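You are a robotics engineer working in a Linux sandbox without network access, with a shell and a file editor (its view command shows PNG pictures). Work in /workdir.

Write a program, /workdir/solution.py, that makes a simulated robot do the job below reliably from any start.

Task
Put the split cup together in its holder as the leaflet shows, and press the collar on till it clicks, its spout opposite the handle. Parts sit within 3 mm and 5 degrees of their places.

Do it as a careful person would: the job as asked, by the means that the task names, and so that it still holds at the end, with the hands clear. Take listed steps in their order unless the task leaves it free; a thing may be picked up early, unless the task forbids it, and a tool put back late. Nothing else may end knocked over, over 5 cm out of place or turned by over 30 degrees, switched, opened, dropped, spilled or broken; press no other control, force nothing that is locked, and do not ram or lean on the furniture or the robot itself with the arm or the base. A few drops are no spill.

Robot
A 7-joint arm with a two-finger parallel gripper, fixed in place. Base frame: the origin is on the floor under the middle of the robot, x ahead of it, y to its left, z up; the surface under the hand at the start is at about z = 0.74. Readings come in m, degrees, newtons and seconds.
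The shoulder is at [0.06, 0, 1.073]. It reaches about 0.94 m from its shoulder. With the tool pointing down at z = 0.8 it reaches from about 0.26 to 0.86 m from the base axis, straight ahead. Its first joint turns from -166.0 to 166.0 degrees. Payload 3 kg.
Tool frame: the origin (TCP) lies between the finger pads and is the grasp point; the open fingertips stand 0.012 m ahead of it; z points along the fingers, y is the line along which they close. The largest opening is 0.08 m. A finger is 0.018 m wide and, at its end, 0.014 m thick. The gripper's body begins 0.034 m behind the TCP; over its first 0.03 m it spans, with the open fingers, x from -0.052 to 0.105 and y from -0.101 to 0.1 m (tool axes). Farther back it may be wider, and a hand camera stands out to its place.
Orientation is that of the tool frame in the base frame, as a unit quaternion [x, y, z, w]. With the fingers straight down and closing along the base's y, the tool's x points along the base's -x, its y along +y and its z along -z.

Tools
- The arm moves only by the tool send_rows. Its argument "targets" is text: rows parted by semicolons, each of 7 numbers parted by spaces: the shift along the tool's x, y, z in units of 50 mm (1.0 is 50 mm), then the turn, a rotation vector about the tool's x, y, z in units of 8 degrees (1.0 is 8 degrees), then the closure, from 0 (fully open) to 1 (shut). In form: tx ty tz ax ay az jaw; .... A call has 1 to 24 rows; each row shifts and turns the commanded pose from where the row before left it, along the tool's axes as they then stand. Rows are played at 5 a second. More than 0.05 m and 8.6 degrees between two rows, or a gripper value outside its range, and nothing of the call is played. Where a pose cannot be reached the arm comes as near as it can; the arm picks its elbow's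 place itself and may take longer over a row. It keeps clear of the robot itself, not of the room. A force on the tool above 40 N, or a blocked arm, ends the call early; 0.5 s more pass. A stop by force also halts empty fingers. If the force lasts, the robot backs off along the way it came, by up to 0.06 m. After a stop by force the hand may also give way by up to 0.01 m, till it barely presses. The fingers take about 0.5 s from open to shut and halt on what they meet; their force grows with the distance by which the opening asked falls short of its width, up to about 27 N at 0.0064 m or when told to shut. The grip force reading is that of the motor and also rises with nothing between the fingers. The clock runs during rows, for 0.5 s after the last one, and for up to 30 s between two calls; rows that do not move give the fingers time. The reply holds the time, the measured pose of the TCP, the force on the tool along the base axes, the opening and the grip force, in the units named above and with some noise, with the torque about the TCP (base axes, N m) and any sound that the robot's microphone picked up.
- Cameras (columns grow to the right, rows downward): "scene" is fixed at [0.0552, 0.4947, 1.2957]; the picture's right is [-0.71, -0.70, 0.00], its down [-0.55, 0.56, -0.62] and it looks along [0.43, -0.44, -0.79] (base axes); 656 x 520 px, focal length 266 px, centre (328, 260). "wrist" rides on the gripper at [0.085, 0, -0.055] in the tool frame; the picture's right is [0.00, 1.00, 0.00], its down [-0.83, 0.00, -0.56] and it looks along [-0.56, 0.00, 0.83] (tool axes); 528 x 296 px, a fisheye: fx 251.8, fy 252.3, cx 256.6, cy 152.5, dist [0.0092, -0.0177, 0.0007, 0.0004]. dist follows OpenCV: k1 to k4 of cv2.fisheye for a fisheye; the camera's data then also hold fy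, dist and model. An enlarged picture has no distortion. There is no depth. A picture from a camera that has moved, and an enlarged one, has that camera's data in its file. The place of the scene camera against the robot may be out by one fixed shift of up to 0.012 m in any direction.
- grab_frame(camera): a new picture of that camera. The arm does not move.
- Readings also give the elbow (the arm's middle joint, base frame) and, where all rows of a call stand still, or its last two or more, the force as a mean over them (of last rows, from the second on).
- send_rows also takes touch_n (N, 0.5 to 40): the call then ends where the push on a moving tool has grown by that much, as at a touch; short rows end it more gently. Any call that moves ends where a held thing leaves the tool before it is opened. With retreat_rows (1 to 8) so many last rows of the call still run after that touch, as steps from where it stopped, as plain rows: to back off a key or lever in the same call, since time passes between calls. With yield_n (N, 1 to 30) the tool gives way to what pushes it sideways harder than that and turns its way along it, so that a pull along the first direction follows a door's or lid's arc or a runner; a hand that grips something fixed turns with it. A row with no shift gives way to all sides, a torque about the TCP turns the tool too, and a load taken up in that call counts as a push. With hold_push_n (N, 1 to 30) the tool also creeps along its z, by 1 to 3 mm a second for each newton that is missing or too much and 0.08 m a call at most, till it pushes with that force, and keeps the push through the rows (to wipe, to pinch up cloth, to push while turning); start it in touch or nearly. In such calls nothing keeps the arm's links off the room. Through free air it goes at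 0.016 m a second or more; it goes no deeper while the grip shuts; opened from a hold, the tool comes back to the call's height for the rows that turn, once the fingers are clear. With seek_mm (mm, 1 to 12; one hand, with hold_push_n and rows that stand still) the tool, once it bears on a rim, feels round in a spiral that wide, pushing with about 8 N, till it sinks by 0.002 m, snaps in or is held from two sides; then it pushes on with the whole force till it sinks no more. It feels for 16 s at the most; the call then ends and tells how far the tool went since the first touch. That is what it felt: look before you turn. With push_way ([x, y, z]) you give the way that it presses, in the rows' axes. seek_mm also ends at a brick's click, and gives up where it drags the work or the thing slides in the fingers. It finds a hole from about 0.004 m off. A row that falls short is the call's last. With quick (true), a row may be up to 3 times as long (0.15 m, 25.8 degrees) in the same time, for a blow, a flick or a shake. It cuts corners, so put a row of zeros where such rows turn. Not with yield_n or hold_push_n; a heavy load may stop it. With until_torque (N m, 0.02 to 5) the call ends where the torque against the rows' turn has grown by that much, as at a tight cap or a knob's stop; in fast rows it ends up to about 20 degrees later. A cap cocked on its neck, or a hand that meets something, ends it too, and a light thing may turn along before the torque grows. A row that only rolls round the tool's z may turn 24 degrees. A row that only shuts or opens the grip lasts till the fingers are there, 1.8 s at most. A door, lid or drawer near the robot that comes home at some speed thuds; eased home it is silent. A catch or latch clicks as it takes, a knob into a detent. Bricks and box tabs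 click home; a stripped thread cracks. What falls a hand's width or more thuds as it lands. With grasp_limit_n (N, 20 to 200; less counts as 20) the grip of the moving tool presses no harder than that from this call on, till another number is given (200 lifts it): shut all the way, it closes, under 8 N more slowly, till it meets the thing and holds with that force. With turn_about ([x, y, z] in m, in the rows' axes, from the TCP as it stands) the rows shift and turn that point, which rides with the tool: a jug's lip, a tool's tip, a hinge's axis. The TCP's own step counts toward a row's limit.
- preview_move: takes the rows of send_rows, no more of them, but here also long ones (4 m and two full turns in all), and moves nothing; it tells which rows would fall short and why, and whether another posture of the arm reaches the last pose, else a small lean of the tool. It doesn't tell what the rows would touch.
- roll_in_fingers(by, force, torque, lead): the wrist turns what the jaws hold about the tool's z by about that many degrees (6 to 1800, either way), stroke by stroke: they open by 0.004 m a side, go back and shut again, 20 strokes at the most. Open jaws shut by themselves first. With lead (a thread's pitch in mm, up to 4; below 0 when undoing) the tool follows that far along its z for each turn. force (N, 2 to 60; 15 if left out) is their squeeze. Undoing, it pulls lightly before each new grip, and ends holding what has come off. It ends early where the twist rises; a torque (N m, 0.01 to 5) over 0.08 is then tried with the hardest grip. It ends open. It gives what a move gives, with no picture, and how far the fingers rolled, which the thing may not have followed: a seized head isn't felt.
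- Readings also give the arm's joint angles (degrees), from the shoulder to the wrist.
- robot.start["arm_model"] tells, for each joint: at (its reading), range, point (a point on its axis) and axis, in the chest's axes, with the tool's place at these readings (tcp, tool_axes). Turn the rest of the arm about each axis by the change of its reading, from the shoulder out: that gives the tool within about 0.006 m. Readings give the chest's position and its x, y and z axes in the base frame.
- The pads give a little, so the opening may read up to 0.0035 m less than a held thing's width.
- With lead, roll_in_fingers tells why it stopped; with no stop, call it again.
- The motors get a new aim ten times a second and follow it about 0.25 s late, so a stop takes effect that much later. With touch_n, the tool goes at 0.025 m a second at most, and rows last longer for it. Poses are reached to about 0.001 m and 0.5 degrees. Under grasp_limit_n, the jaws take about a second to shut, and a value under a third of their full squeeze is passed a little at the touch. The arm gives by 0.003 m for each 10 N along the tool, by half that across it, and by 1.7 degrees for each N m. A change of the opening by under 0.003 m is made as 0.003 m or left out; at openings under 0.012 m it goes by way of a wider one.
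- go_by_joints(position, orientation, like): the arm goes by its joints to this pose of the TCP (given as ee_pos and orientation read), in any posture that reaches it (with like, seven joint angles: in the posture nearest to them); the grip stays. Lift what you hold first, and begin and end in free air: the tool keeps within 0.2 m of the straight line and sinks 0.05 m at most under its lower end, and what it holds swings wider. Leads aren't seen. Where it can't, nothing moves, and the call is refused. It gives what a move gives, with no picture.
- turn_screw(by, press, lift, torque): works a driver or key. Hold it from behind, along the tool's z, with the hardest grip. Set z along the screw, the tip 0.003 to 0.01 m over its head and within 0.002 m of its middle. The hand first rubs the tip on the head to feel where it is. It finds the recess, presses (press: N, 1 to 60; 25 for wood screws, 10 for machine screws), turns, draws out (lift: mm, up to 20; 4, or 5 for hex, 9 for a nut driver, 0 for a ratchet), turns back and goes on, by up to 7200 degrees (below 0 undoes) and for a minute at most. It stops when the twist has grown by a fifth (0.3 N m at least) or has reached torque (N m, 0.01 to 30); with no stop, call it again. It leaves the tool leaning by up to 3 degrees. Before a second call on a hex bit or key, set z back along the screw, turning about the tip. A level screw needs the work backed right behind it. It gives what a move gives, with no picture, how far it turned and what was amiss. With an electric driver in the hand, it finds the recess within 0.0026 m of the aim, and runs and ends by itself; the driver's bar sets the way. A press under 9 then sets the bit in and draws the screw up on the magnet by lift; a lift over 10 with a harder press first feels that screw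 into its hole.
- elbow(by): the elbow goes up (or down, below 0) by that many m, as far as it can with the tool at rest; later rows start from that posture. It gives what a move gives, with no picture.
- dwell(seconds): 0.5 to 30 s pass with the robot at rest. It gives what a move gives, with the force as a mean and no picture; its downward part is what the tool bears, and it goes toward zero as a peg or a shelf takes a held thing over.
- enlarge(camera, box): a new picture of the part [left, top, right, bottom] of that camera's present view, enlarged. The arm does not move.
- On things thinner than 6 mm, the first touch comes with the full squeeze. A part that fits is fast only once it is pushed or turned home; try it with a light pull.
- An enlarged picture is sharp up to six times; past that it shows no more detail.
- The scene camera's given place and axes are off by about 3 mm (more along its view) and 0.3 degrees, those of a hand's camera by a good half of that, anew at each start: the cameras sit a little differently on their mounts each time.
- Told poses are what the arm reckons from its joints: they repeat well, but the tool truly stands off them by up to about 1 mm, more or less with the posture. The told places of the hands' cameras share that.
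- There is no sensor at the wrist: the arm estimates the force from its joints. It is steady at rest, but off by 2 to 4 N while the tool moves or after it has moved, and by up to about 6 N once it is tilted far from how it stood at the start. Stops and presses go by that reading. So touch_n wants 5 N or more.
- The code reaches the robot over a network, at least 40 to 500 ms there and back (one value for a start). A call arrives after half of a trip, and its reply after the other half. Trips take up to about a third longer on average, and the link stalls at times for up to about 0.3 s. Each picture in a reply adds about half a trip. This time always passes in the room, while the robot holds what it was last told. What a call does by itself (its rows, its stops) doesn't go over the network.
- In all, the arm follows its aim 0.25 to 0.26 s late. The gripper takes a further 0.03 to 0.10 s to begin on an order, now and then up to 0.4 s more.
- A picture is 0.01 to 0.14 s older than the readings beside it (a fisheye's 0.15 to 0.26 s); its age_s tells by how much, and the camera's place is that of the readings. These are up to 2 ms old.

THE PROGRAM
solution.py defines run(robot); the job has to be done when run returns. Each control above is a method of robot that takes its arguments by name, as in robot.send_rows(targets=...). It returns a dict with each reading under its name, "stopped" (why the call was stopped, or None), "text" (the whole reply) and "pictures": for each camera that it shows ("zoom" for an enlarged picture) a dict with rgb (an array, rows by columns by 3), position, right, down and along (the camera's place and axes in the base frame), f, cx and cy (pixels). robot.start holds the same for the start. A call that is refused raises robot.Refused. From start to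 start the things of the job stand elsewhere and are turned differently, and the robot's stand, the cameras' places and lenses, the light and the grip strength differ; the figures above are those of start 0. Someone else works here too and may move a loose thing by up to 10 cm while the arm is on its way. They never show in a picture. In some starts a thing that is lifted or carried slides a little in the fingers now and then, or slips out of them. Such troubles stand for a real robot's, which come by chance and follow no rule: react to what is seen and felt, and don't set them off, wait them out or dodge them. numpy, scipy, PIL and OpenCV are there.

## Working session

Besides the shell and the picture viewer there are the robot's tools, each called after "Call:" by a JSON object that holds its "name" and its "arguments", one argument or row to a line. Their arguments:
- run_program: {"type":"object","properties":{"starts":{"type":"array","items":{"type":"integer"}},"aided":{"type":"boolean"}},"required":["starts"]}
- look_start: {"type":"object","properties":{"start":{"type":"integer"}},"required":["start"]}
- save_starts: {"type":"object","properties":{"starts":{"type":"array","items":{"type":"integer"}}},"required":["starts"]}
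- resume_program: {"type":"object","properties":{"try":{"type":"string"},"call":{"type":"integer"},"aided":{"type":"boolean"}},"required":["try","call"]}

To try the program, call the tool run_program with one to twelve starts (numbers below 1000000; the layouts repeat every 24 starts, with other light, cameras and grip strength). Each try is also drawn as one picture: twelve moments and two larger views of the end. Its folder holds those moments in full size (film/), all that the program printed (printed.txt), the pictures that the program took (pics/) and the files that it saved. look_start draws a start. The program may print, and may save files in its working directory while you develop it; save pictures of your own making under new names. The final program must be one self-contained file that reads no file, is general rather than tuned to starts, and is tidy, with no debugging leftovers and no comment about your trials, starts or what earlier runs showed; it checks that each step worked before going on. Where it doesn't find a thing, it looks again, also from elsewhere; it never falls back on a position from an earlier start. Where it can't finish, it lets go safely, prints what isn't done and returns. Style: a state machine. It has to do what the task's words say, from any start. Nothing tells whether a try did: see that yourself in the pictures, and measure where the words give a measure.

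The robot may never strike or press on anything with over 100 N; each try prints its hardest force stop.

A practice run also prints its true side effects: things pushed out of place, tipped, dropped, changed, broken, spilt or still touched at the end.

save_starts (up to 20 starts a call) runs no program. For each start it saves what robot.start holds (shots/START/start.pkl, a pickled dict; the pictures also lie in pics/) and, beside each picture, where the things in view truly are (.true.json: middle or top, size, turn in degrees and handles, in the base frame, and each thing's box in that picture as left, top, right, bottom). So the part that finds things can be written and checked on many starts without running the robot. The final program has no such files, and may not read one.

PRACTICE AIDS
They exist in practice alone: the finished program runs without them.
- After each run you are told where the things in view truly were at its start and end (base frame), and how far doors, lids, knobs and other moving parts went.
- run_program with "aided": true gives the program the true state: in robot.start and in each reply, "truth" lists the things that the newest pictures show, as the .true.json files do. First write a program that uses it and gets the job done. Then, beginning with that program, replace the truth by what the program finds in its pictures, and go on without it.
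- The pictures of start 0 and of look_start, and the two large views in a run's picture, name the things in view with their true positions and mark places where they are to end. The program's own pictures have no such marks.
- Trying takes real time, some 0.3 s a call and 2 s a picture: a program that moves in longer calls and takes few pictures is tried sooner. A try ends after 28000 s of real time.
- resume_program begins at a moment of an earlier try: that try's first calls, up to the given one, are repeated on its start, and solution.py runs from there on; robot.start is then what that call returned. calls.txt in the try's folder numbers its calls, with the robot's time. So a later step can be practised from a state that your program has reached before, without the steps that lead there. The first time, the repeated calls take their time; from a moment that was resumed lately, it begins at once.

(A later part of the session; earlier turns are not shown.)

```bash
cd /workdir && cat dev/build.sh && wc -l src/*.py && cat src/a_geometry.py src/b_view.py
```

```text
#!/bin/sh
# dev/build.sh [final]
cd /workdir; cat src/*.py > solution.py
[ "$1" = final ] || cat dev/tail.py >> solution.py
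python3 -c "import solution" && rm -rf __pycache__; wc -l solution.py
  143 src/a_geometry.py
  199 src/b_view.py
  148 src/c_find.py
  163 src/d_arm.py
  180 src/e_parts.py
  498 src/f_job.py
 1331 total
"""Put the split cup together: five dividers, the handle, and the collar pressed on till it clicks.

Parts are found by fitting their outlines to pictures of the wrist camera. A state machine (Job)
takes each part through finding, grasping, checking the hold, fitting and checking the result.
Lengths are in metres and angles in degrees; part drawings are written in millimetres.
"""
import copy
import itertools
from collections import Counter
from contextlib import suppress
from dataclasses import dataclass, replace

import cv2
import numpy as np
from scipy.ndimage import map_coordinates
from scipy.spatial.transform import Rotation

MM = 0.001
UP = np.array([0.0, 0.0, 1.0])


# ---------------------------------------------------------------- poses (4 x 4 matrices)

def pose(position=(0, 0, 0), rotation=np.eye(3)):
    matrix = np.eye(4)
    matrix[:3, :3], matrix[:3, 3] = rotation, position
    return matrix


def turn(x=0.0, y=0.0, z=0.0):
    """The rotation matrix of a rotation vector."""
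    return Rotation.from_rotvec([x, y, z], degrees=True).as_matrix()


def rotation_vector(rotation):
    return Rotation.from_matrix(rotation).as_rotvec(degrees=True)


def inverse(frame):
    return np.linalg.inv(frame)


def place(frame, points):
    """Points given in a frame, in the frame's parent."""
    return np.asarray(points) @ frame[:3, :3].T + frame[:3, 3]


def shifted(frame, by):
    return pose(frame[:3, 3] + by, frame[:3, :3])


def spun(frame, yaw):
    """A frame turned about its own z."""
    return frame @ pose(rotation=turn(z=yaw))


def turned_about(frame, rotation, pivot):
    return pose(pivot + rotation @ (frame[:3, 3] - pivot), rotation @ frame[:3, :3])


def moved(frame, change):
    """A frame shifted (mm) and turned along and about its own axes."""
    return frame @ pose(change[:3] * MM, turn(*change[3:]))


def change_between(before, after):
    step = inverse(before) @ after
    return np.r_[step[:3, 3] / MM, Rotation.from_matrix(step[:3, :3]).as_rotvec(degrees=True)]


def heading(yaw):
    return np.array([np.cos(np.radians(yaw)), np.sin(np.radians(yaw)), 0.0])


def bearing(vector):
    return float(np.degrees(np.arctan2(vector[1], vector[0])))


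def wrap(angle, middle=0.0, period=360.0):
    return (angle - middle + period / 2) % period - period / 2 + middle


def length(vector):
    return float(np.linalg.norm(vector))


def angle_between(a, b):
    return float(np.degrees(np.arctan2(length(np.cross(a, b)), np.dot(a, b))))


# ---------------------------------------------------------------- shapes (lists of convex solids)

def box(xs, ys, zs, bevel=0.0):
    """The corners of a box, its edges cut back by a bevel."""
    corners = np.array(list(itertools.product(xs, ys, zs)), float)
    if bevel:
        inward = np.sign(corners.mean(0) - corners) * bevel
        corners = np.vstack([corners + inward * keep for keep in 1 - np.eye(3)])
    return corners * MM


def ring(radii, zs, first=0.0, last=360.0, step=7.5):
    """A ring, or an arc of one, as a row of wedges."""
    angles = np.radians(np.linspace(first, last, round((last - first) / step) + 1))
    return [np.array([(r * np.cos(a), r * np.sin(a), z) for a in pair for r in radii for z in zs]) * MM
            for pair in zip(angles, angles[1:])]


def both_sides(solid):
    return [solid, solid * (1, -1, 1)]


def prism(outline, zs):
    return np.array([(x, y, z) for x, y in outline for z in zs]) * MM


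def divider_shape(size):
    """A plate whose two lower corners are cut off."""
    half = size / 2
    return [np.vstack([box((-half, half), (-1.5, 1.5), (3, 58)), box((3 - half, half - 3), (-1.5, 1.5), (0,))])]


# A part's frame lies in the middle of its foot; x runs the way that the cup's x does when it is fitted.
HANDLE_SHAPE = [box((-23, -19.5), (-8, 8), (0, 32), 0.45), box((-20.5, -10.5), (-3.9, 3.9), (2, 32), 0.4),
                box((-12, 22.5), (-6.8, 6.8), (21.3, 32), 1.15), box((13, 22.5), (-6.8, 6.8), (0.3, 30), 1.15)]
COLLAR_SHAPE = (ring((53.75, 56.75), (0, 23.7), -157.5, 157.5) + ring((53.75, 56.75), (0, 11.5), 157.5, 202.5)
                + ring((46, 55), (7.9, 11.5)) + [box((55, 64), (-11.4, 11.4), (0, 11.5), 0.5)]
                + both_sides(prism([(-50.3, 21.2), (-51.7, 23.6), (-71, 8.2), (-72.4, 10.6)], (8, 23.7)))
                + [prism([(-50.3, 21.2), (-50.3, -21.2), (-71.9, 9), (-71.9, -9)], (9, 11.5))])

# The cup's frame lies in the middle of its rim, x toward the handle's slot.
CUP_BODY = [np.vstack(ring((53,), (-50, 0)))]
CUP_RIM = [np.vstack(pair) for pair in zip(ring((50, 52.2), (0,), step=5), ring((53.15,), (-1,), step=5))]
SLOT_BLOCK = [box((52, 61), (-11.5, 11.5), (-44.5, -8.5))]
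SLOT_FACES = (both_sides(box((53.5, 61), (8.55, 11.5), (-8.5,))) + both_sides(box((58.25, 61), (4.55, 8.55), (-8.5,)))
              + both_sides(box((61,), (4.55, 11.5), (-44.5, -8.5))) + [box((61,), (-11.5, 11.5), (-44.5, -41.5))])


def finger_shape(opening):
    """Both fingers, in the tool's frame."""
    gap = opening / 2 / MM
    link = np.array([(x, gap + y, z) for x in (-10, 10) for y, z in ((8, -8), (15, -8), (17, -34), (32, -34))])
    return both_sides(box((-9, 9), (gap, gap + 14), (-9, 10))) + both_sides(link * MM)


# ---------------------------------------------------------------- pictures

# Colours as (hue, its tolerance, least saturation, most saturation), with the white put right.
PURPLE, RED = (275, 45, 0.22, 2), (12, 12, 0.62, 2)
YELLOW, TEAL = (50, 14, 0.58, 2), (172, 28, 0.18, 2)
BROWN, GREY = (24, 6, 0.35, 0.65), (0, 360, -1, 0.16)
BARE_WOOD = (38, 6.5, 0.2, 0.5)


class View:
    """A picture and its camera, with the colour cast (white) taken out."""

    def __init__(self, picture, white, origin=None):
        self.rgb = cv2.GaussianBlur((picture["rgb"] / white).astype(np.float32), (0, 0), 0.7)
        self.hsv = cv2.cvtColor(self.rgb / 255, cv2.COLOR_RGB2HSV)
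        self.size = self.rgb.shape[:2]
        self.hidden = np.zeros(self.size, bool)
        self.origin = np.asarray(picture["position"] if origin is None else origin, float)
        self.axes = np.array([picture["right"], picture["down"], picture["along"]], float)
        self.focal = np.array([picture["f"], picture.get("fy", picture["f"])], float)
        self.centre = np.array([picture["cx"], picture["cy"]], float) - 0.5
        self.fisheye = picture["dist"] if picture.get("model") == "fisheye" else None
        self.maps = {}

    def likeness(self, colour):
        """How much each pixel has this colour, from 0 to 1."""
        if colour not in self.maps:
            hue, tolerance, least, most = colour
            h, s, v = np.moveaxis(self.hsv, -1, 0)
            margins = [(tolerance - abs(wrap(h - hue))) / 4, (s - least) / 0.08, (most - s) / 0.08, (v - 0.07) / 0.04]
            self.maps[colour] = np.clip(np.min(margins, 0) + 0.5, 0, 1)
        return self.maps[colour]

    def radius(self, angle):
        """How far from the centre, in focal lengths, a ray at this angle to the axis falls."""
        if self.fisheye is None:
            return np.tan(np.minimum(angle, 1.5))
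        return angle * np.polyval([*self.fisheye[::-1], 1.0], angle ** 2)

    def project(self, points):
        local = (np.asarray(points) - self.origin) @ self.axes.T
        aside = np.linalg.norm(local[..., :2], axis=-1, keepdims=True) + 1e-12
        angle = np.minimum(np.arctan2(aside, local[..., 2:]), 1.6)
        return self.centre + self.focal * self.radius(angle) * local[..., :2] / aside

    def on_level(self, pixel, z):
        """The point at height z that a pixel shows, or None if it looks past that level."""
        aside = (np.asarray(pixel, float) - self.centre) / self.focal + 1e-9
        angles = np.linspace(0, 1.45, 600)
        angle = np.interp(length(aside), self.radius(angles), angles)
        ray = np.r_[np.sin(angle) * aside / length(aside), np.cos(angle)] @ self.axes
        return self.origin + ray * (z - self.origin[2]) / ray[2] if ray[2] < -0.2 else None

    def scale(self, point):
        """Pixels to the metre at a point."""
        return self.focal[0] / length(point - self.origin)

    def shows(self, pixels):
        within = ((pixels >= 2) & (pixels <= np.array(self.size[::-1]) - 3)).all(-1)
        return within & (sample(self.hidden.view(np.uint8), pixels) < 0.5)

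    def draw(self, solids, frame):
        """The mask that solids cover, and the hull of each as (corner numbers, pixels)."""
        mask, hulls = np.zeros(self.size, np.uint8), []
        pixels = self.project(place(frame, np.vstack(solids))).astype(np.float32)
        for corners in np.split(pixels, np.cumsum([len(solid) for solid in solids])[:-1]):
            order = cv2.convexHull(corners, returnPoints=False)[:, 0]
            cv2.fillConvexPoly(mask, np.rint(corners[order] * 16).astype(np.int32), 1, shift=4)
            hulls.append((order, corners[order]))
        return mask, hulls

    def without(self, solids, frame):
        """The same view with what these solids cover left out of all measuring."""
        view = copy.copy(self)
        view.hidden = self.hidden | (grown(self.draw(solids, frame)[0], 4) > 0)
        return view

    def share(self, colour, mask):
        """How much of a mask has this colour."""
        return float(self.likeness(colour)[mask > 0].mean()) if mask.any() else 0.0

    def outline(self, solids, frame):
        """Points on the visible outline of solids, in their own frame, and its outward normals."""
        mask, hulls = self.draw(solids, frame)
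        ends = np.vstack([np.stack([solid[order], solid[np.roll(order, -1)]], 1)
                          for solid, (order, _) in zip(solids, hulls)])
        runs = np.vstack([np.roll(corners, -1, 0) - corners for _, corners in hulls])
        spans = np.linalg.norm(runs, axis=1) + 1e-9
        counts = np.clip(np.rint(spans / 3), 0, 60).astype(int)
        edge = np.repeat(np.arange(len(counts)), counts)
        share = (np.arange(len(edge)) - np.repeat(np.cumsum(counts) - counts, counts) + 0.5) / counts[edge]
        points = ends[edge, 0] + share[:, None] * (ends[edge, 1] - ends[edge, 0])
        normals = (runs[:, ::-1] * (1, -1) / spans[:, None])[edge]
        pixels = self.project(place(frame, points))
        keep = self.shows(pixels) & (sample(mask, pixels + 2.2 * normals) < 0.3)
        return points[keep], normals[keep]

    def edges(self, pixels, normals, colour, reach):
        """Where along each normal the thing ends, and how clearly. With no colour: where it gets darker."""
        steps = np.arange(-reach - 3, reach + 4)
        line = pixels[:, None] + steps[:, None] * normals[:, None]
        rgb = sample(self.rgb, line)
        slope = np.linalg.norm(rgb[:, 2:] - rgb[:, :-2], axis=-1)
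        if colour is None:
            level = np.log(rgb.sum(-1) + 30)
            drop = (level[:, 2:-4] - level[:, 4:-2]) * 6
        else:
            level = sample(self.likeness(colour), line)
            drop = np.maximum(level[:, :-6], level[:, 1:-5]) - np.minimum(level[:, 5:-1], level[:, 6:])
        peak = (slope[:, 2:-2] >= slope[:, 1:-3]) & (slope[:, 2:-2] >= slope[:, 3:-1])
        clear = np.clip(drop, 0, 1) * peak * slope[:, 2:-2] / (slope[:, 2:-2] + 12) * self.shows(line[:, 3:-3])
        best = np.argmax(clear * np.exp(-0.5 * (steps[3:-3] / reach) ** 2), 1)
        rows = np.arange(len(best))
        before, at, after = (slope[rows, best + k] for k in (1, 2, 3))
        between = np.clip((after - before) / (2 * np.maximum(2 * at - before - after, 1e-6)), -0.5, 0.5)
        return steps[3:-3][best] + between, clear[rows, best]


def sample(image, pixels):
    """Values of a picture at pixels given as (..., 2), between the pixels' centres too."""
    if image.ndim == 3:
        return np.stack([sample(image[..., channel], pixels) for channel in range(3)], -1)
    return map_coordinates(image, [pixels[..., 1], pixels[..., 0]], np.float32, order=1, mode="nearest")


def grown(mask, by):
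    return cv2.dilate(mask, cv2.getStructuringElement(cv2.MORPH_ELLIPSE, (2 * by + 1, 2 * by + 1)))


def white_of(picture):
    """The colour cast of a picture, from its bright and nearly grey pixels."""
    rgb = cv2.blur(picture["rgb"].astype(np.float32), (5, 5)).reshape(-1, 3)
    rgb = rgb[(rgb.min(1) > 80) & (rgb.max(1) < 250)]
    white = np.ones(3)
    for limit in (0.26, 0.18, 0.12):
        even = rgb / white
        pale = rgb[even.min(1) > (1 - limit) * even.max(1)]
        if len(pale) > 200:
            white = np.median(pale / pale.mean(1, keepdims=True), 0)
    return white


# ---------------------------------------------------------------- fitting shapes to pictures

def fit(views, solids, colour, guess, spread, reach=4.0):
    """Moves a guessed pose till the solids' outline lies on edges of the pictures.

    The spread tells how far the guess may be off along (mm) and about its own axes, the reach how
    far (mm) to look for edges at first. Gives the pose and the share of the outline that was found.
    """
    change, spread, support = np.zeros(6), np.asarray(spread, float), 0.0
    for stage in (1, 1, 0.6, 0.35, 0.2, 0):
        frame, marks = moved(guess, change), []
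        for view in views:
            points, normals = view.outline(solids, frame)
            pixels = view.project(place(frame, points))
            span = int(np.clip(reach * MM * stage * view.scale(frame[:3, 3]), 3, 40))
            offsets, clear = view.edges(pixels, normals, colour, span)
            # A long straight edge counts for little more than a short one.
            shares = 1 / ((normals @ normals.T > 0.97).sum(1) + 8)
            marks.append((view, points, normals, (pixels * normals).sum(1) + offsets, clear, shares, 0 * shares + span))
        targets, clear, shares, spans = (np.concatenate([mark[k] for mark in marks]) for k in (3, 4, 5, 6))
        if len(targets) < 12:
            return guess, 0.0

        def misses(trial):
            return targets - np.concatenate([(view.project(place(moved(guess, trial), points)) * normals).sum(1)
                                             for view, points, normals, *_ in marks])

        miss = misses(change)
        slopes = np.stack([(miss - misses(change + 0.05 * axis)) / 0.05 for axis in np.eye(6)], 1)
        step = np.zeros(6)
        for softness in (1, 0.6, 0.35, 0.35):
            weights = 25 * shares * clear / (1 + ((miss - slopes @ step) / (softness * spans)) ** 2) ** 2
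            weighted = slopes.T * weights
            step = np.linalg.solve(weighted @ slopes + np.diag(spread ** -2), weighted @ miss - change / spread ** 2)
        change += step
        support = float(np.average((clear > 0.15) & (abs(miss - slopes @ step) < 1.5), weights=shares))
    return moved(guess, change), support


def best_fit(view, solids, colour, guesses, spread, reach=3.0):
    """The best of the fits that begin at several guesses."""
    return max((fit([view], solids, colour, guess, spread, reach) for guess in guesses), key=lambda trial: trial[1])


def stencil(view, solids, frame):
    """Weights that add up to 1 over the solids and to -1 over a band around them."""
    mask = view.draw(solids, frame)[0]
    band = grown(mask, int(np.clip(3 * MM * view.scale(frame[:3, 3]), 2, 12))) - mask
    mask, band = mask * ~view.hidden, band * ~view.hidden
    return (mask / max(mask.sum(), 1) - band / max(band.sum(), 1)).astype(np.float32)


def agreement(view, solids, colour, frame):
    """1 where the colour fills the solids' outline and no more, 0 where it has nothing to do with it."""
    return float((stencil(view, solids, frame) * view.likeness(colour)).sum())
```

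```bash
cd /workdir && cat src/c_find.py src/d_arm.py
```

```text
# ---------------------------------------------------------------- finding the cup

TABLE_Z = 0.74
RIM_Z = TABLE_Z + 0.068
HOLDER_Z = TABLE_Z + 0.018
BLOCK_Z = TABLE_Z + 0.022


def spot_cup(view):
    """The middle of a grey disc of the cup's size in a brown holder, or None."""
    cell = 0.004
    xs, ys = np.meshgrid(np.arange(-0.9, 1.0, cell), np.arange(-0.95, 0.95, cell))
    radii = np.hypot(*np.meshgrid(*[np.arange(-18, 19) * cell] * 2))
    disc, band = radii < 0.050, (radii > 0.057) & (radii < 0.067)

    def mean_over(area, colour, z):
        pixels = view.project(np.dstack([xs, ys, np.full_like(xs, z)]))
        level = sample(view.likeness(colour), pixels) * view.shows(pixels)
        return cv2.filter2D(level, -1, area / area.sum())

    rim = mean_over(disc, GREY, RIM_Z) - mean_over(band, GREY, RIM_Z)
    score = rim * np.minimum(mean_over(band, BROWN, HOLDER_Z) / 0.3, 1)
    best = np.unravel_index(np.argmax(score), score.shape)
    return np.array([xs[best], ys[best], RIM_Z]) if score[best] > 0.3 else None


def fit_rim(view, cup, reach=4.0, rise=1.0):
    """The cup's pose with its place measured anew, and how much of the rim bears that out."""
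    return fit([view], CUP_RIM, None, cup, (reach, reach, rise, 0.1, 0.1, 0.01), reach)


def spot_slot(views, middle):
    """The cup's yaw, roughly: the side on which something grey stands out from its body."""
    clear = [(view, grown(view.draw(CUP_BODY, pose(middle))[0], 3) == 0) for view in views]

    def greyness(yaw):
        masks = [(view, free & (view.draw(SLOT_BLOCK, pose(middle, turn(z=yaw)))[0] > 0)) for view, free in clear]
        return sum((view.likeness(GREY)[mask] - 0.6).sum() for view, mask in masks)

    return max(range(0, 360, 3), key=greyness)


def fit_slot(view, cup, doubt):
    """The cup's pose with its yaw measured on the handle's slot, and how much of the slot bears that out."""
    guesses = [spun(cup, yaw) for yaw in range(-doubt, doubt + 1)]
    turned, support = best_fit(view, SLOT_FACES, None, guesses, (0.1, 0.05, 0.1, 0.01, 0.01, 2), 1.0)
    return pose(cup[:3, 3], turn(z=bearing(turned[:3, 0]))), support


# ---------------------------------------------------------------- finding loose parts

@dataclass(eq=False)
class Rest:
    """A way for a part to stand or lie: what shows of it, how it is turned, and the height it rests on."""
    shape: list
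    rotation: np.ndarray
    level: float
    yaws: range = range(0, 360, 10)
    spread: tuple = (5, 5, 0.6, 0.3, 0.3, 8)

    def at(self, spot, yaw):
        """The part's pose when the middle of what shows of it lies over a spot."""
        rotation = turn(z=yaw) @ self.rotation
        corners = np.vstack(self.shape) @ rotation.T
        middle = rotation @ middle_of(self.shape)
        return pose([spot[0] - middle[0], spot[1] - middle[1], self.level - corners[:, 2].min()], rotation)


@dataclass
class Sighting:
    rest: Rest
    pose: np.ndarray
    score: float

    @property
    def middle(self):
        return place(self.pose, middle_of(self.rest.shape))

    @property
    def fallen(self):
        return angle_between(self.pose[:3, 2], UP) > 40


def middle_of(solids):
    corners = np.vstack(solids)
    return (corners.min(0) + corners.max(0)) / 2


def patches(view, colour, least_area):
    """The middles (pixels) of the patches of a colour that aren't printed on white paper."""
    coloured = np.uint8((view.likeness(colour) > 0.5) & ~view.hidden)
    count, labels, stats, middles = cv2.connectedComponentsWithStats(coloured)
    for label in range(1, count):
        spot = view.on_level(middles[label], TABLE_Z + 0.02)
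        if spot is None or stats[label, cv2.CC_STAT_AREA] < least_area * view.scale(spot) ** 2:
            continue
        mask = np.uint8(labels == label)
        around = (grown(mask, 6) > grown(mask, 3)) & ~view.hidden
        if view.share(GREY, around) < 0.6:
            yield middles[label]


def open_spot(view, colour, start, spots):
    """Of some spots on the table, the one with the least in the way of a part that is drawn there."""
    free = np.maximum(view.likeness(BARE_WOOD), view.likeness(colour))
    disc = np.array([radius * heading(angle) for radius in (0.3, 0.6, 0.8, 1) for angle in range(0, 360, 20)])

    def clutter(points):
        pixels = view.project(points * (1, 1, 0) + TABLE_Z * UP)
        return 1 - (sample(free, pixels) * view.shows(pixels)).mean()

    def cost(spot):
        way = np.linspace(start, spot, 12)[:, None] + 0.035 * disc
        return clutter(spot + 0.065 * disc) + length(spot - start) * (0.5 + 10 * clutter(way))

    return min(spots, key=cost)


def match(view, colour, rest, pixel):
    """Poses near a pixel in which a part fits the colour there, the best first."""
    height = place(rest.at((0, 0), 0), middle_of(rest.shape))[2]
    spot = view.on_level(pixel, height)
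    if spot is None:
        return []
    slack = int(0.035 * view.scale(spot))
    level = np.pad(view.likeness(colour), slack)
    found = []
    for yaw in rest.yaws:
        weights = stencil(view, rest.shape, rest.at(spot, yaw))
        left, top, wide, high = cv2.boundingRect(np.uint8(weights != 0))
        if not wide:
            continue
        scores = cv2.matchTemplate(level[top:top + high + 2 * slack, left:left + wide + 2 * slack],
                                   weights[top:top + high, left:left + wide], cv2.TM_CCORR)
        _, score, _, where = cv2.minMaxLoc(scores)
        there = view.on_level(pixel + np.array(where) - slack, height)
        if there is not None:
            found.append(Sighting(rest, rest.at(there, yaw), score))
    return sorted(found, key=lambda sighting: -sighting.score)


def refined(view, colour, sighting):
    """A sighting fitted to a picture, scored by its colour and its outline alike."""
    rest = sighting.rest
    frame, support = fit([view], rest.shape, colour, sighting.pose, rest.spread)
    return Sighting(rest, frame, (support + agreement(view, rest.shape, colour, frame)) / 2)


# ---------------------------------------------------------------- the arm

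SHOULDER = np.array([0.06, 0.0, 1.073])
CAMERA_MOUNT = np.array([0.085, 0.0, -0.055])
FINGERS_DOWN = np.diag([-1.0, 1.0, -1.0])
EASY_YAWS = (-97, 178)
FULL_OPENING = 0.08
FINGERTIP = 0.012


def azimuth(point):
    return bearing(point - SHOULDER)


def downward(position, yaw):
    """The tool with its fingers straight down and its camera looking along a yaw."""
    return pose(position, turn(z=yaw) @ FINGERS_DOWN)


def yaw_and_tilt(tool):
    """The tool's yaw, counted within the wrist's range, and its tilt as a rotation vector."""
    back = -tool[:3, 2]
    axis = np.cross(UP, back)
    tilt = axis / max(length(axis), 1e-9) * angle_between(UP, back)
    return wrap(bearing(-turn(*-tilt) @ tool[:3, 0]), azimuth(tool[:3, 3]) + 45), tilt


def awkwardness(tool):
    """By how much the tool's yaw lies outside the range that the wrist takes with ease."""
    yaw = yaw_and_tilt(tool)[0] - azimuth(tool[:3, 3])
    return abs(yaw - np.clip(yaw, *EASY_YAWS))


def spare_reach(tool):
    """How far the wrist stays short of the stretched arm's length."""
    flange = tool[:3, 3] - 0.2104 * tool[:3, 2] - SHOULDER
    along = flange @ tool[:3, 2]
    return 0.7193 - np.hypot(along, length(flange - along * tool[:3, 2]) - 0.088)


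def within_reach(tool, pivot=None, stroke=0.0):
    """The tool, leaned outward about a pivot just so far that the arm reaches it and a stroke beyond."""
    pivot = tool[:3, 3] if pivot is None else pivot
    for lean in np.arange(0, 40, 0.25):
        leaned = turned_about(tool, turn(*heading(azimuth(pivot) - 90) * lean), pivot)
        if spare_reach(advanced(leaned, stroke)) > 0.004:
            break
    return leaned


def advanced(tool, by):
    return shifted(tool, by * tool[:3, 2])


def at_height(tool, z):
    return shifted(tool, (z - tool[2, 3]) * UP)


def path_between(start, target, step):
    """Poses along a straight line, with the wrist turning the way that keeps it within its range."""
    ends = np.array([np.r_[tool[:3, 3], np.hstack(yaw_and_tilt(tool))] for tool in (start, target)])
    way = ends[1] - ends[0]
    count = int(max(length(way[:3]) / step, (abs(way[3]) + length(way[4:])) / 7)) + 1
    return [turned_about(downward(row[:3], row[3]), turn(*row[4:]), row[:3])
            for row in np.linspace(*ends, count + 1)[1:]]


class Mishap(Exception):
    """A move ended early: the arm was blocked or fell short, or what it held left the fingers."""


class Arm:
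    """Moves the tool to poses of the base frame, and takes pictures with the wrist camera."""

    def __init__(self, robot):
        self.robot = robot
        self.read(robot.start)
        self.aim, self.opening, self.mount = self.tool, FULL_OPENING, CAMERA_MOUNT
        self.white = white_of(robot.start["pictures"]["wrist"])
        self.first_view, self.first_tool = View(robot.start["pictures"]["wrist"], self.white), self.tool

    def read(self, reply):
        self.tool = pose(reply["ee_pos"], Rotation.from_quat(reply["orientation"]).as_matrix())
        self.width, self.heard = reply["width"], str(reply.get("heard", ""))

    def rows(self, poses):
        steps = [change_between(before, after) for before, after in zip([self.aim, *poses], poses)]
        rows = [[*step[:3] / 50, *step[3:] / 8, 1 - self.opening / FULL_OPENING] for step in steps]
        return "; ".join(" ".join(f"{x:.5f}" for x in row) for row in rows)

    def play(self, poses, touch=None):
        """Plays a row for each pose. Tells whether a touch of the given force ended them."""
        guard = {"touch_n": touch} if touch else {}
        for first in range(0, len(poses), 24):
            batch = poses[first:first + 24]
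            reply = self.robot.send_rows(targets=self.rows(batch), **guard)
            self.read(reply)
            stopped = reply["stopped"] or ("fell short" if length(change_between(batch[-1], self.tool)) > 20 else "")
            self.aim = self.tool if stopped else batch[-1]
            if "as much as was asked" in stopped:
                return True
            if stopped:
                raise Mishap(stopped)
        return False

    def go(self, target, step=0.03, touch=None, pressing=False):
        """Moves straight to a pose and stands still. Tells whether a touch ended the move."""
        target = within_reach(target)
        touched = self.play([*path_between(self.aim, target, step), target], touch)
        if not touched and not pressing:
            # Rows are steps from the last aim, so what is known of that aim is kept true to the readings.
            miss = change_between(self.aim, self.tool)
            self.aim = moved(self.aim, miss * (0.4 if length(miss[:3]) < 1.5 else 1))
        return touched

    def draw_along(self, by, push):
        """Moves sideways and all the while presses down on what the fingertips touch."""
        poses = [shifted(self.aim, by * share) for share in np.linspace(0, 1, 24)]
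        self.read(self.robot.send_rows(targets=self.rows(poses), hold_push_n=push))
        self.aim = self.tool

    def can_go(self, target):
        return "fall short" not in self.robot.preview_move(targets=self.rows([target]))["text"]

    def raise_elbow(self):
        """Takes the posture in which the arm stands in one upright plane, if there is a way to it."""
        ahead = azimuth(self.tool[:3, 3])
        with suppress(self.robot.Refused):
            self.read(self.robot.go_by_joints(
                position=self.tool[:3, 3].tolist(), orientation=Rotation.from_matrix(self.tool[:3, :3]).as_quat().tolist(),
                like=[ahead, -10, 0, 130, 0, 60, ahead - yaw_and_tilt(self.tool)[0]]))
            self.aim = self.tool

    def rise(self, z):
        if self.aim[2, 3] < z - 0.005:
            self.go(at_height(self.aim, z))

    def travel(self, target):
        """Goes to a pose by way of a height at which the hand is clear of the work."""
        self.rise(min(target[2, 3], RIM_Z + 0.08))
        self.go(target)

    def set_opening(self, opening):
        self.opening = opening
        self.play([self.aim] * 2)

    def picture(self, points=None, margin=0.0):
        """The wrist camera's whole picture, or the enlarged part of it that holds the points and a margin."""
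        if points is None:
            return self.robot.grab_frame(camera="wrist")["pictures"]["wrist"]
        points = place(self.first_tool @ inverse(self.tool), points)
        pixels, border = self.first_view.project(points), margin * self.first_view.scale(points.mean(0))
        size = np.array(self.first_view.size[::-1])
        low = np.clip(pixels.min(0) - border, 0, size - 40)
        high = np.clip(pixels.max(0) + border, low + 40, size)
        return self.robot.enlarge(camera="wrist", box=[int(x) for x in (*low, *high)])["pictures"]["zoom"]

    def look(self, solids=None, frame=None, margin=0.01):
        """A view of everything, or a close one of solids that stand at a pose."""
        picture = self.picture() if solids is None else self.picture(place(frame, np.vstack(solids)), margin)
        return View(picture, self.white, place(self.tool, self.mount)).without(finger_shape(self.width), self.tool)
```

```bash
cd /workdir && cat src/e_parts.py
```

```text
# ---------------------------------------------------------------- the parts

MISSING, ENTERED, SEATED = "missing", "entered", "seated"


@dataclass
class Grip:
    """A way to hold a part."""
    pose: np.ndarray        # of the tool, in the part's frame
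    width: float            # of the part there
    opening: float          # of the fingers around it
    drawback: float = 0.0

    def squeezed(self, hold):
        """A part's pose in the tool once the fingers have centred it and laid its faces flat to their own."""
        faces = hold @ self.pose
        twist = turn(*np.degrees(np.cross(faces[:3, 1], (0, 1, 0))))
        return shifted(turned_about(hold, twist, faces[:3, 3]), np.array([0, -faces[1, 3], 0]))


class Part:
    """A part of the cup. Its seat is a pose in the cup's frame."""
    name: str
    colour: tuple
    shape: list
    held_shape: list        # what shows of it in its colour between the fingers
    least_area: float       # of its patch in a picture
    rests: list             # as it is laid out
    fallen_rests: list      # and as it may lie after a slip
    grips: list             # by which it can be fitted
    fallen_grips: list      # and by which it is taken when it has fallen over
    seat: np.ndarray
    height: float
    least_overlap: float    # with the fingers, for it to be carried on
    mouth: np.ndarray       # the point of it that enters first
    travel: float           # from entering to its seat
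    least_depth: float      # before it may be let go
    play: float             # with which it enters
    grip_spread: tuple      # of its pose: as it is gripped,
    held_spread: tuple      # as it is carried,
    slid_spread: tuple      # and after sliding in the fingers
    alike = (0,)            # turns that leave it the same

    def sight(self, view, rests, expected=None):
        """The best sighting of the part in a picture, or None; of two alike, the one near where it is expected."""
        def distance(sighting):
            return 0 if expected is None else length((sighting.middle - expected)[:2])

        def merit(sighting):
            return sighting.score - 4 * np.clip(distance(sighting), 0.015, 0.06)

        def best_from(seeds, rest):
            rough = [sighting for seed in seeds for sighting in match(view, self.colour, rest, seed)[:3]]
            return [refined(view, self.colour, s) for s in sorted(rough, key=merit)[-6:] if s.score > 0.2]

        seeds = list(patches(view, self.colour, self.least_area))
        found = [sighting for rest in rests for sighting in best_from(seeds, rest)]
        again = ([max(found, key=merit).middle] if found else []) + ([] if expected is None else [expected])
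        found += [sighting for rest in rests for sighting in best_from(map(view.project, again), rest)]
        if found and expected is not None:
            found = [refined(view, self.colour, guess) for rough in (max(found, key=merit), min(found, key=distance))
                     for guess in self.close_guesses(rough)]
        return max(found, key=merit, default=None)

    def close_guesses(self, rough):
        """What a rough sighting may turn out to be from close above."""
        return [rough]

    def stopovers(self, cup, spot):
        """Poses in which it may be set down for a better grip, when it has fallen over at a spot."""
        raise NotImplementedError

    def deepest(self, hold):
        """How far the part is led in while it is held."""
        return self.travel + 2 * MM

    def settled(self, hold, grip):
        """A measured hold, put right where the fingers fix it better than a picture does."""
        return hold

    def overlap(self, hold):
        """How far the fingers reach down the part."""
        return self.height - place(inverse(hold), (0, 0, FINGERTIP))[2]

    def seating(self, view, cup):
        """What a picture of the cup tells: the part is missing, has entered, or is plainly in its seat."""
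        raise NotImplementedError


class Divider(Part):
    height, least_overlap = 58 * MM, 8 * MM
    mouth, travel, least_depth, play = np.zeros(3), 58 * MM, 8 * MM, 0.6 * MM
    least_area, alike = 1.2e-4, (0, 180)
    grips = [Grip(downward((0, 0, z * MM), 180), 3 * MM, 12 * MM, (z - 40) / 8) for z in (40, 48)]
    fallen_grips = [Grip(pose(rotation=turn(x=-90)) @ downward((0, -29 * MM, 10 * MM), yaw), 58 * MM, 70 * MM)
                    for yaw in (0, 180)]
    grip_spread, held_spread, slid_spread = (2, 1, .05, 2, .1, 1), (.05, 1, .5, 1, .05, 1), (.05, 1, 5, 1, .05, 1)

    def __init__(self, kind, colour, size, slot):
        self.name, self.colour, self.shape = f"{kind} divider", colour, divider_shape(size)
        self.seat = pose((0, slot * 17 * MM, -58 * MM))
        self.top = box((-size / 2, size / 2), (-1.5, 1.5), (58,))
        self.held_shape = [self.top, box((size / 2,), (-1.5, 1.5), (3, 58))]
        above_block = [box((-size / 2, size / 2), (-1.5, 1.5), (16, 58))]
        self.rests = [Rest(above_block, np.eye(3), BLOCK_Z, range(0, 180, 3), (5, 5, 0.1, 1.5, 0.1, 8))]
        self.fallen_rests = [
            Rest(self.shape, turn(x=tilt), level, range(0, 180 if tilt == 90 else 360, 10), (8, 8, 8, 15, 8, 15))
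            for tilt, level in ((90, TABLE_Z), (90, BLOCK_Z), (65, TABLE_Z), (35, BLOCK_Z), (90, RIM_Z))]

    def close_guesses(self, rough):
        if rough.rest in self.rests:
            return [Sighting(replace(rough.rest, shape=shape), spun(rough.pose, yaw) @ pose((x * MM, 0, 0)), 0)
                    for shape in (self.shape, self.held_shape) for yaw in self.alike for x in (0, -6, 6)]
        return [rough, replace(rough, pose=rough.pose @ pose(self.height * UP, turn(y=180)))]

    def stopovers(self, cup, spot):
        """Flat on the cup, with its top edge jutting out over the rim."""
        return [cup @ pose((17 * heading(side) + 1.5 * UP) * MM, turn(z=side + 90) @ turn(x=90)) for side in (45, -45)]

    def deepest(self, hold):
        return self.height - self.overlap(hold) - 2 * MM

    def settled(self, hold, grip):
        return grip.squeezed(hold)

    def seating(self, view, cup):
        millimetre, inside = view.scale(cup[:3, 3]) * MM, view.draw(CUP_BODY, cup)[0]
        for rise in range(0, 50, 2):
            frame = shifted(cup @ self.seat, rise * MM * UP)
            top, higher = (view.draw([self.top], shifted(frame, by * MM * UP))[0] for by in (0, 4))
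            around = inside * (grown(view.draw(self.shape, frame)[0], round(1.5 * millimetre)) == 0)
            beside = view.share(self.colour, around * grown(top, round(5 * millimetre)))
            if view.share(self.colour, top) > 0.25 and beside < 0.12 and view.share(self.colour, around * higher) < 0.35:
                return ENTERED if rise else SEATED
        return MISSING


class Handle(Part):
    name, colour, least_area = "handle", PURPLE, 3e-4
    shape = held_shape = HANDLE_SHAPE
    rests = [Rest(shape, np.eye(3), TABLE_Z)]
    fallen_rests = []
    seat = pose((77.15 * MM, 0, -41.5 * MM))
    height, least_overlap = 32 * MM, 7 * MM
    mouth, travel, least_depth, play = np.array([-21.25 * MM, 0, 0]), 33 * MM, 8 * MM, 0.3 * MM
    grips = [Grip(downward((1 * MM, 0, z * MM), yaw), 13.6 * MM, 32 * MM, (z - 20) / 10 + (180 - yaw) / 500)
             for z in (20, 28, 36) for yaw in (180, 0)]
    grip_spread, held_spread, slid_spread = (2, .5, .05, 1, .1, 1), (.1, .3, .2, .3, .1, .3), (.5, .5, 5, 1, 1, 1)

    def seating(self, view, cup):
        guesses = [shifted(cup @ self.seat, rise * MM * UP) for rise in (0, 10, 20)]
        support = best_fit(view, self.shape[2:], self.colour, guesses, (.5, 2, 5, 1, 1, 2))[1]
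        return ENTERED if support > 0.5 else MISSING


class Collar(Part):
    name, colour, least_area = "collar", PURPLE, 1e-3
    shape = held_shape = COLLAR_SHAPE
    rests = [Rest(shape, np.eye(3), TABLE_Z)]
    fallen_rests = []
    seat = pose((0, 0, -7.5 * MM))
    height, least_overlap = 23.7 * MM, 7.5 * MM
    mouth, travel, least_depth, play = np.zeros(3), 7.5 * MM, 4 * MM, 0.4 * MM
    grips = [Grip(downward((55.25 * heading(angle) + 24 * UP) * MM, angle + side), 3 * MM, 16 * MM)
             for angle in range(-140, 141, 10) for side in (90, -90)]
    grip_spread, held_spread, slid_spread = (2, 2, .5, 2, 2, 2), (1, 1, 1, 1.5, 1.5, 1.5), (2, 2, 5, 3, 3, 2)

    def seating(self, view, cup):
        seat = cup @ self.seat
        found, support = fit([view], self.shape, self.colour, seat, (1, 1, 2, 2, 2, 3))
        miss = change_between(seat, found)
        return ENTERED if support > 0.6 and length(miss[:3]) < 3 and length(miss[3:]) < 4 else MISSING


def parts_in_order():
    """The parts in the order of the leaflet."""
    return [Divider("long", RED, 99, 0), Divider("medium", TEAL, 92, 1), Divider("medium", TEAL, 92, -1),
            Divider("short", YELLOW, 69, 2), Divider("short", YELLOW, 69, -2), Handle(), Collar()]
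```

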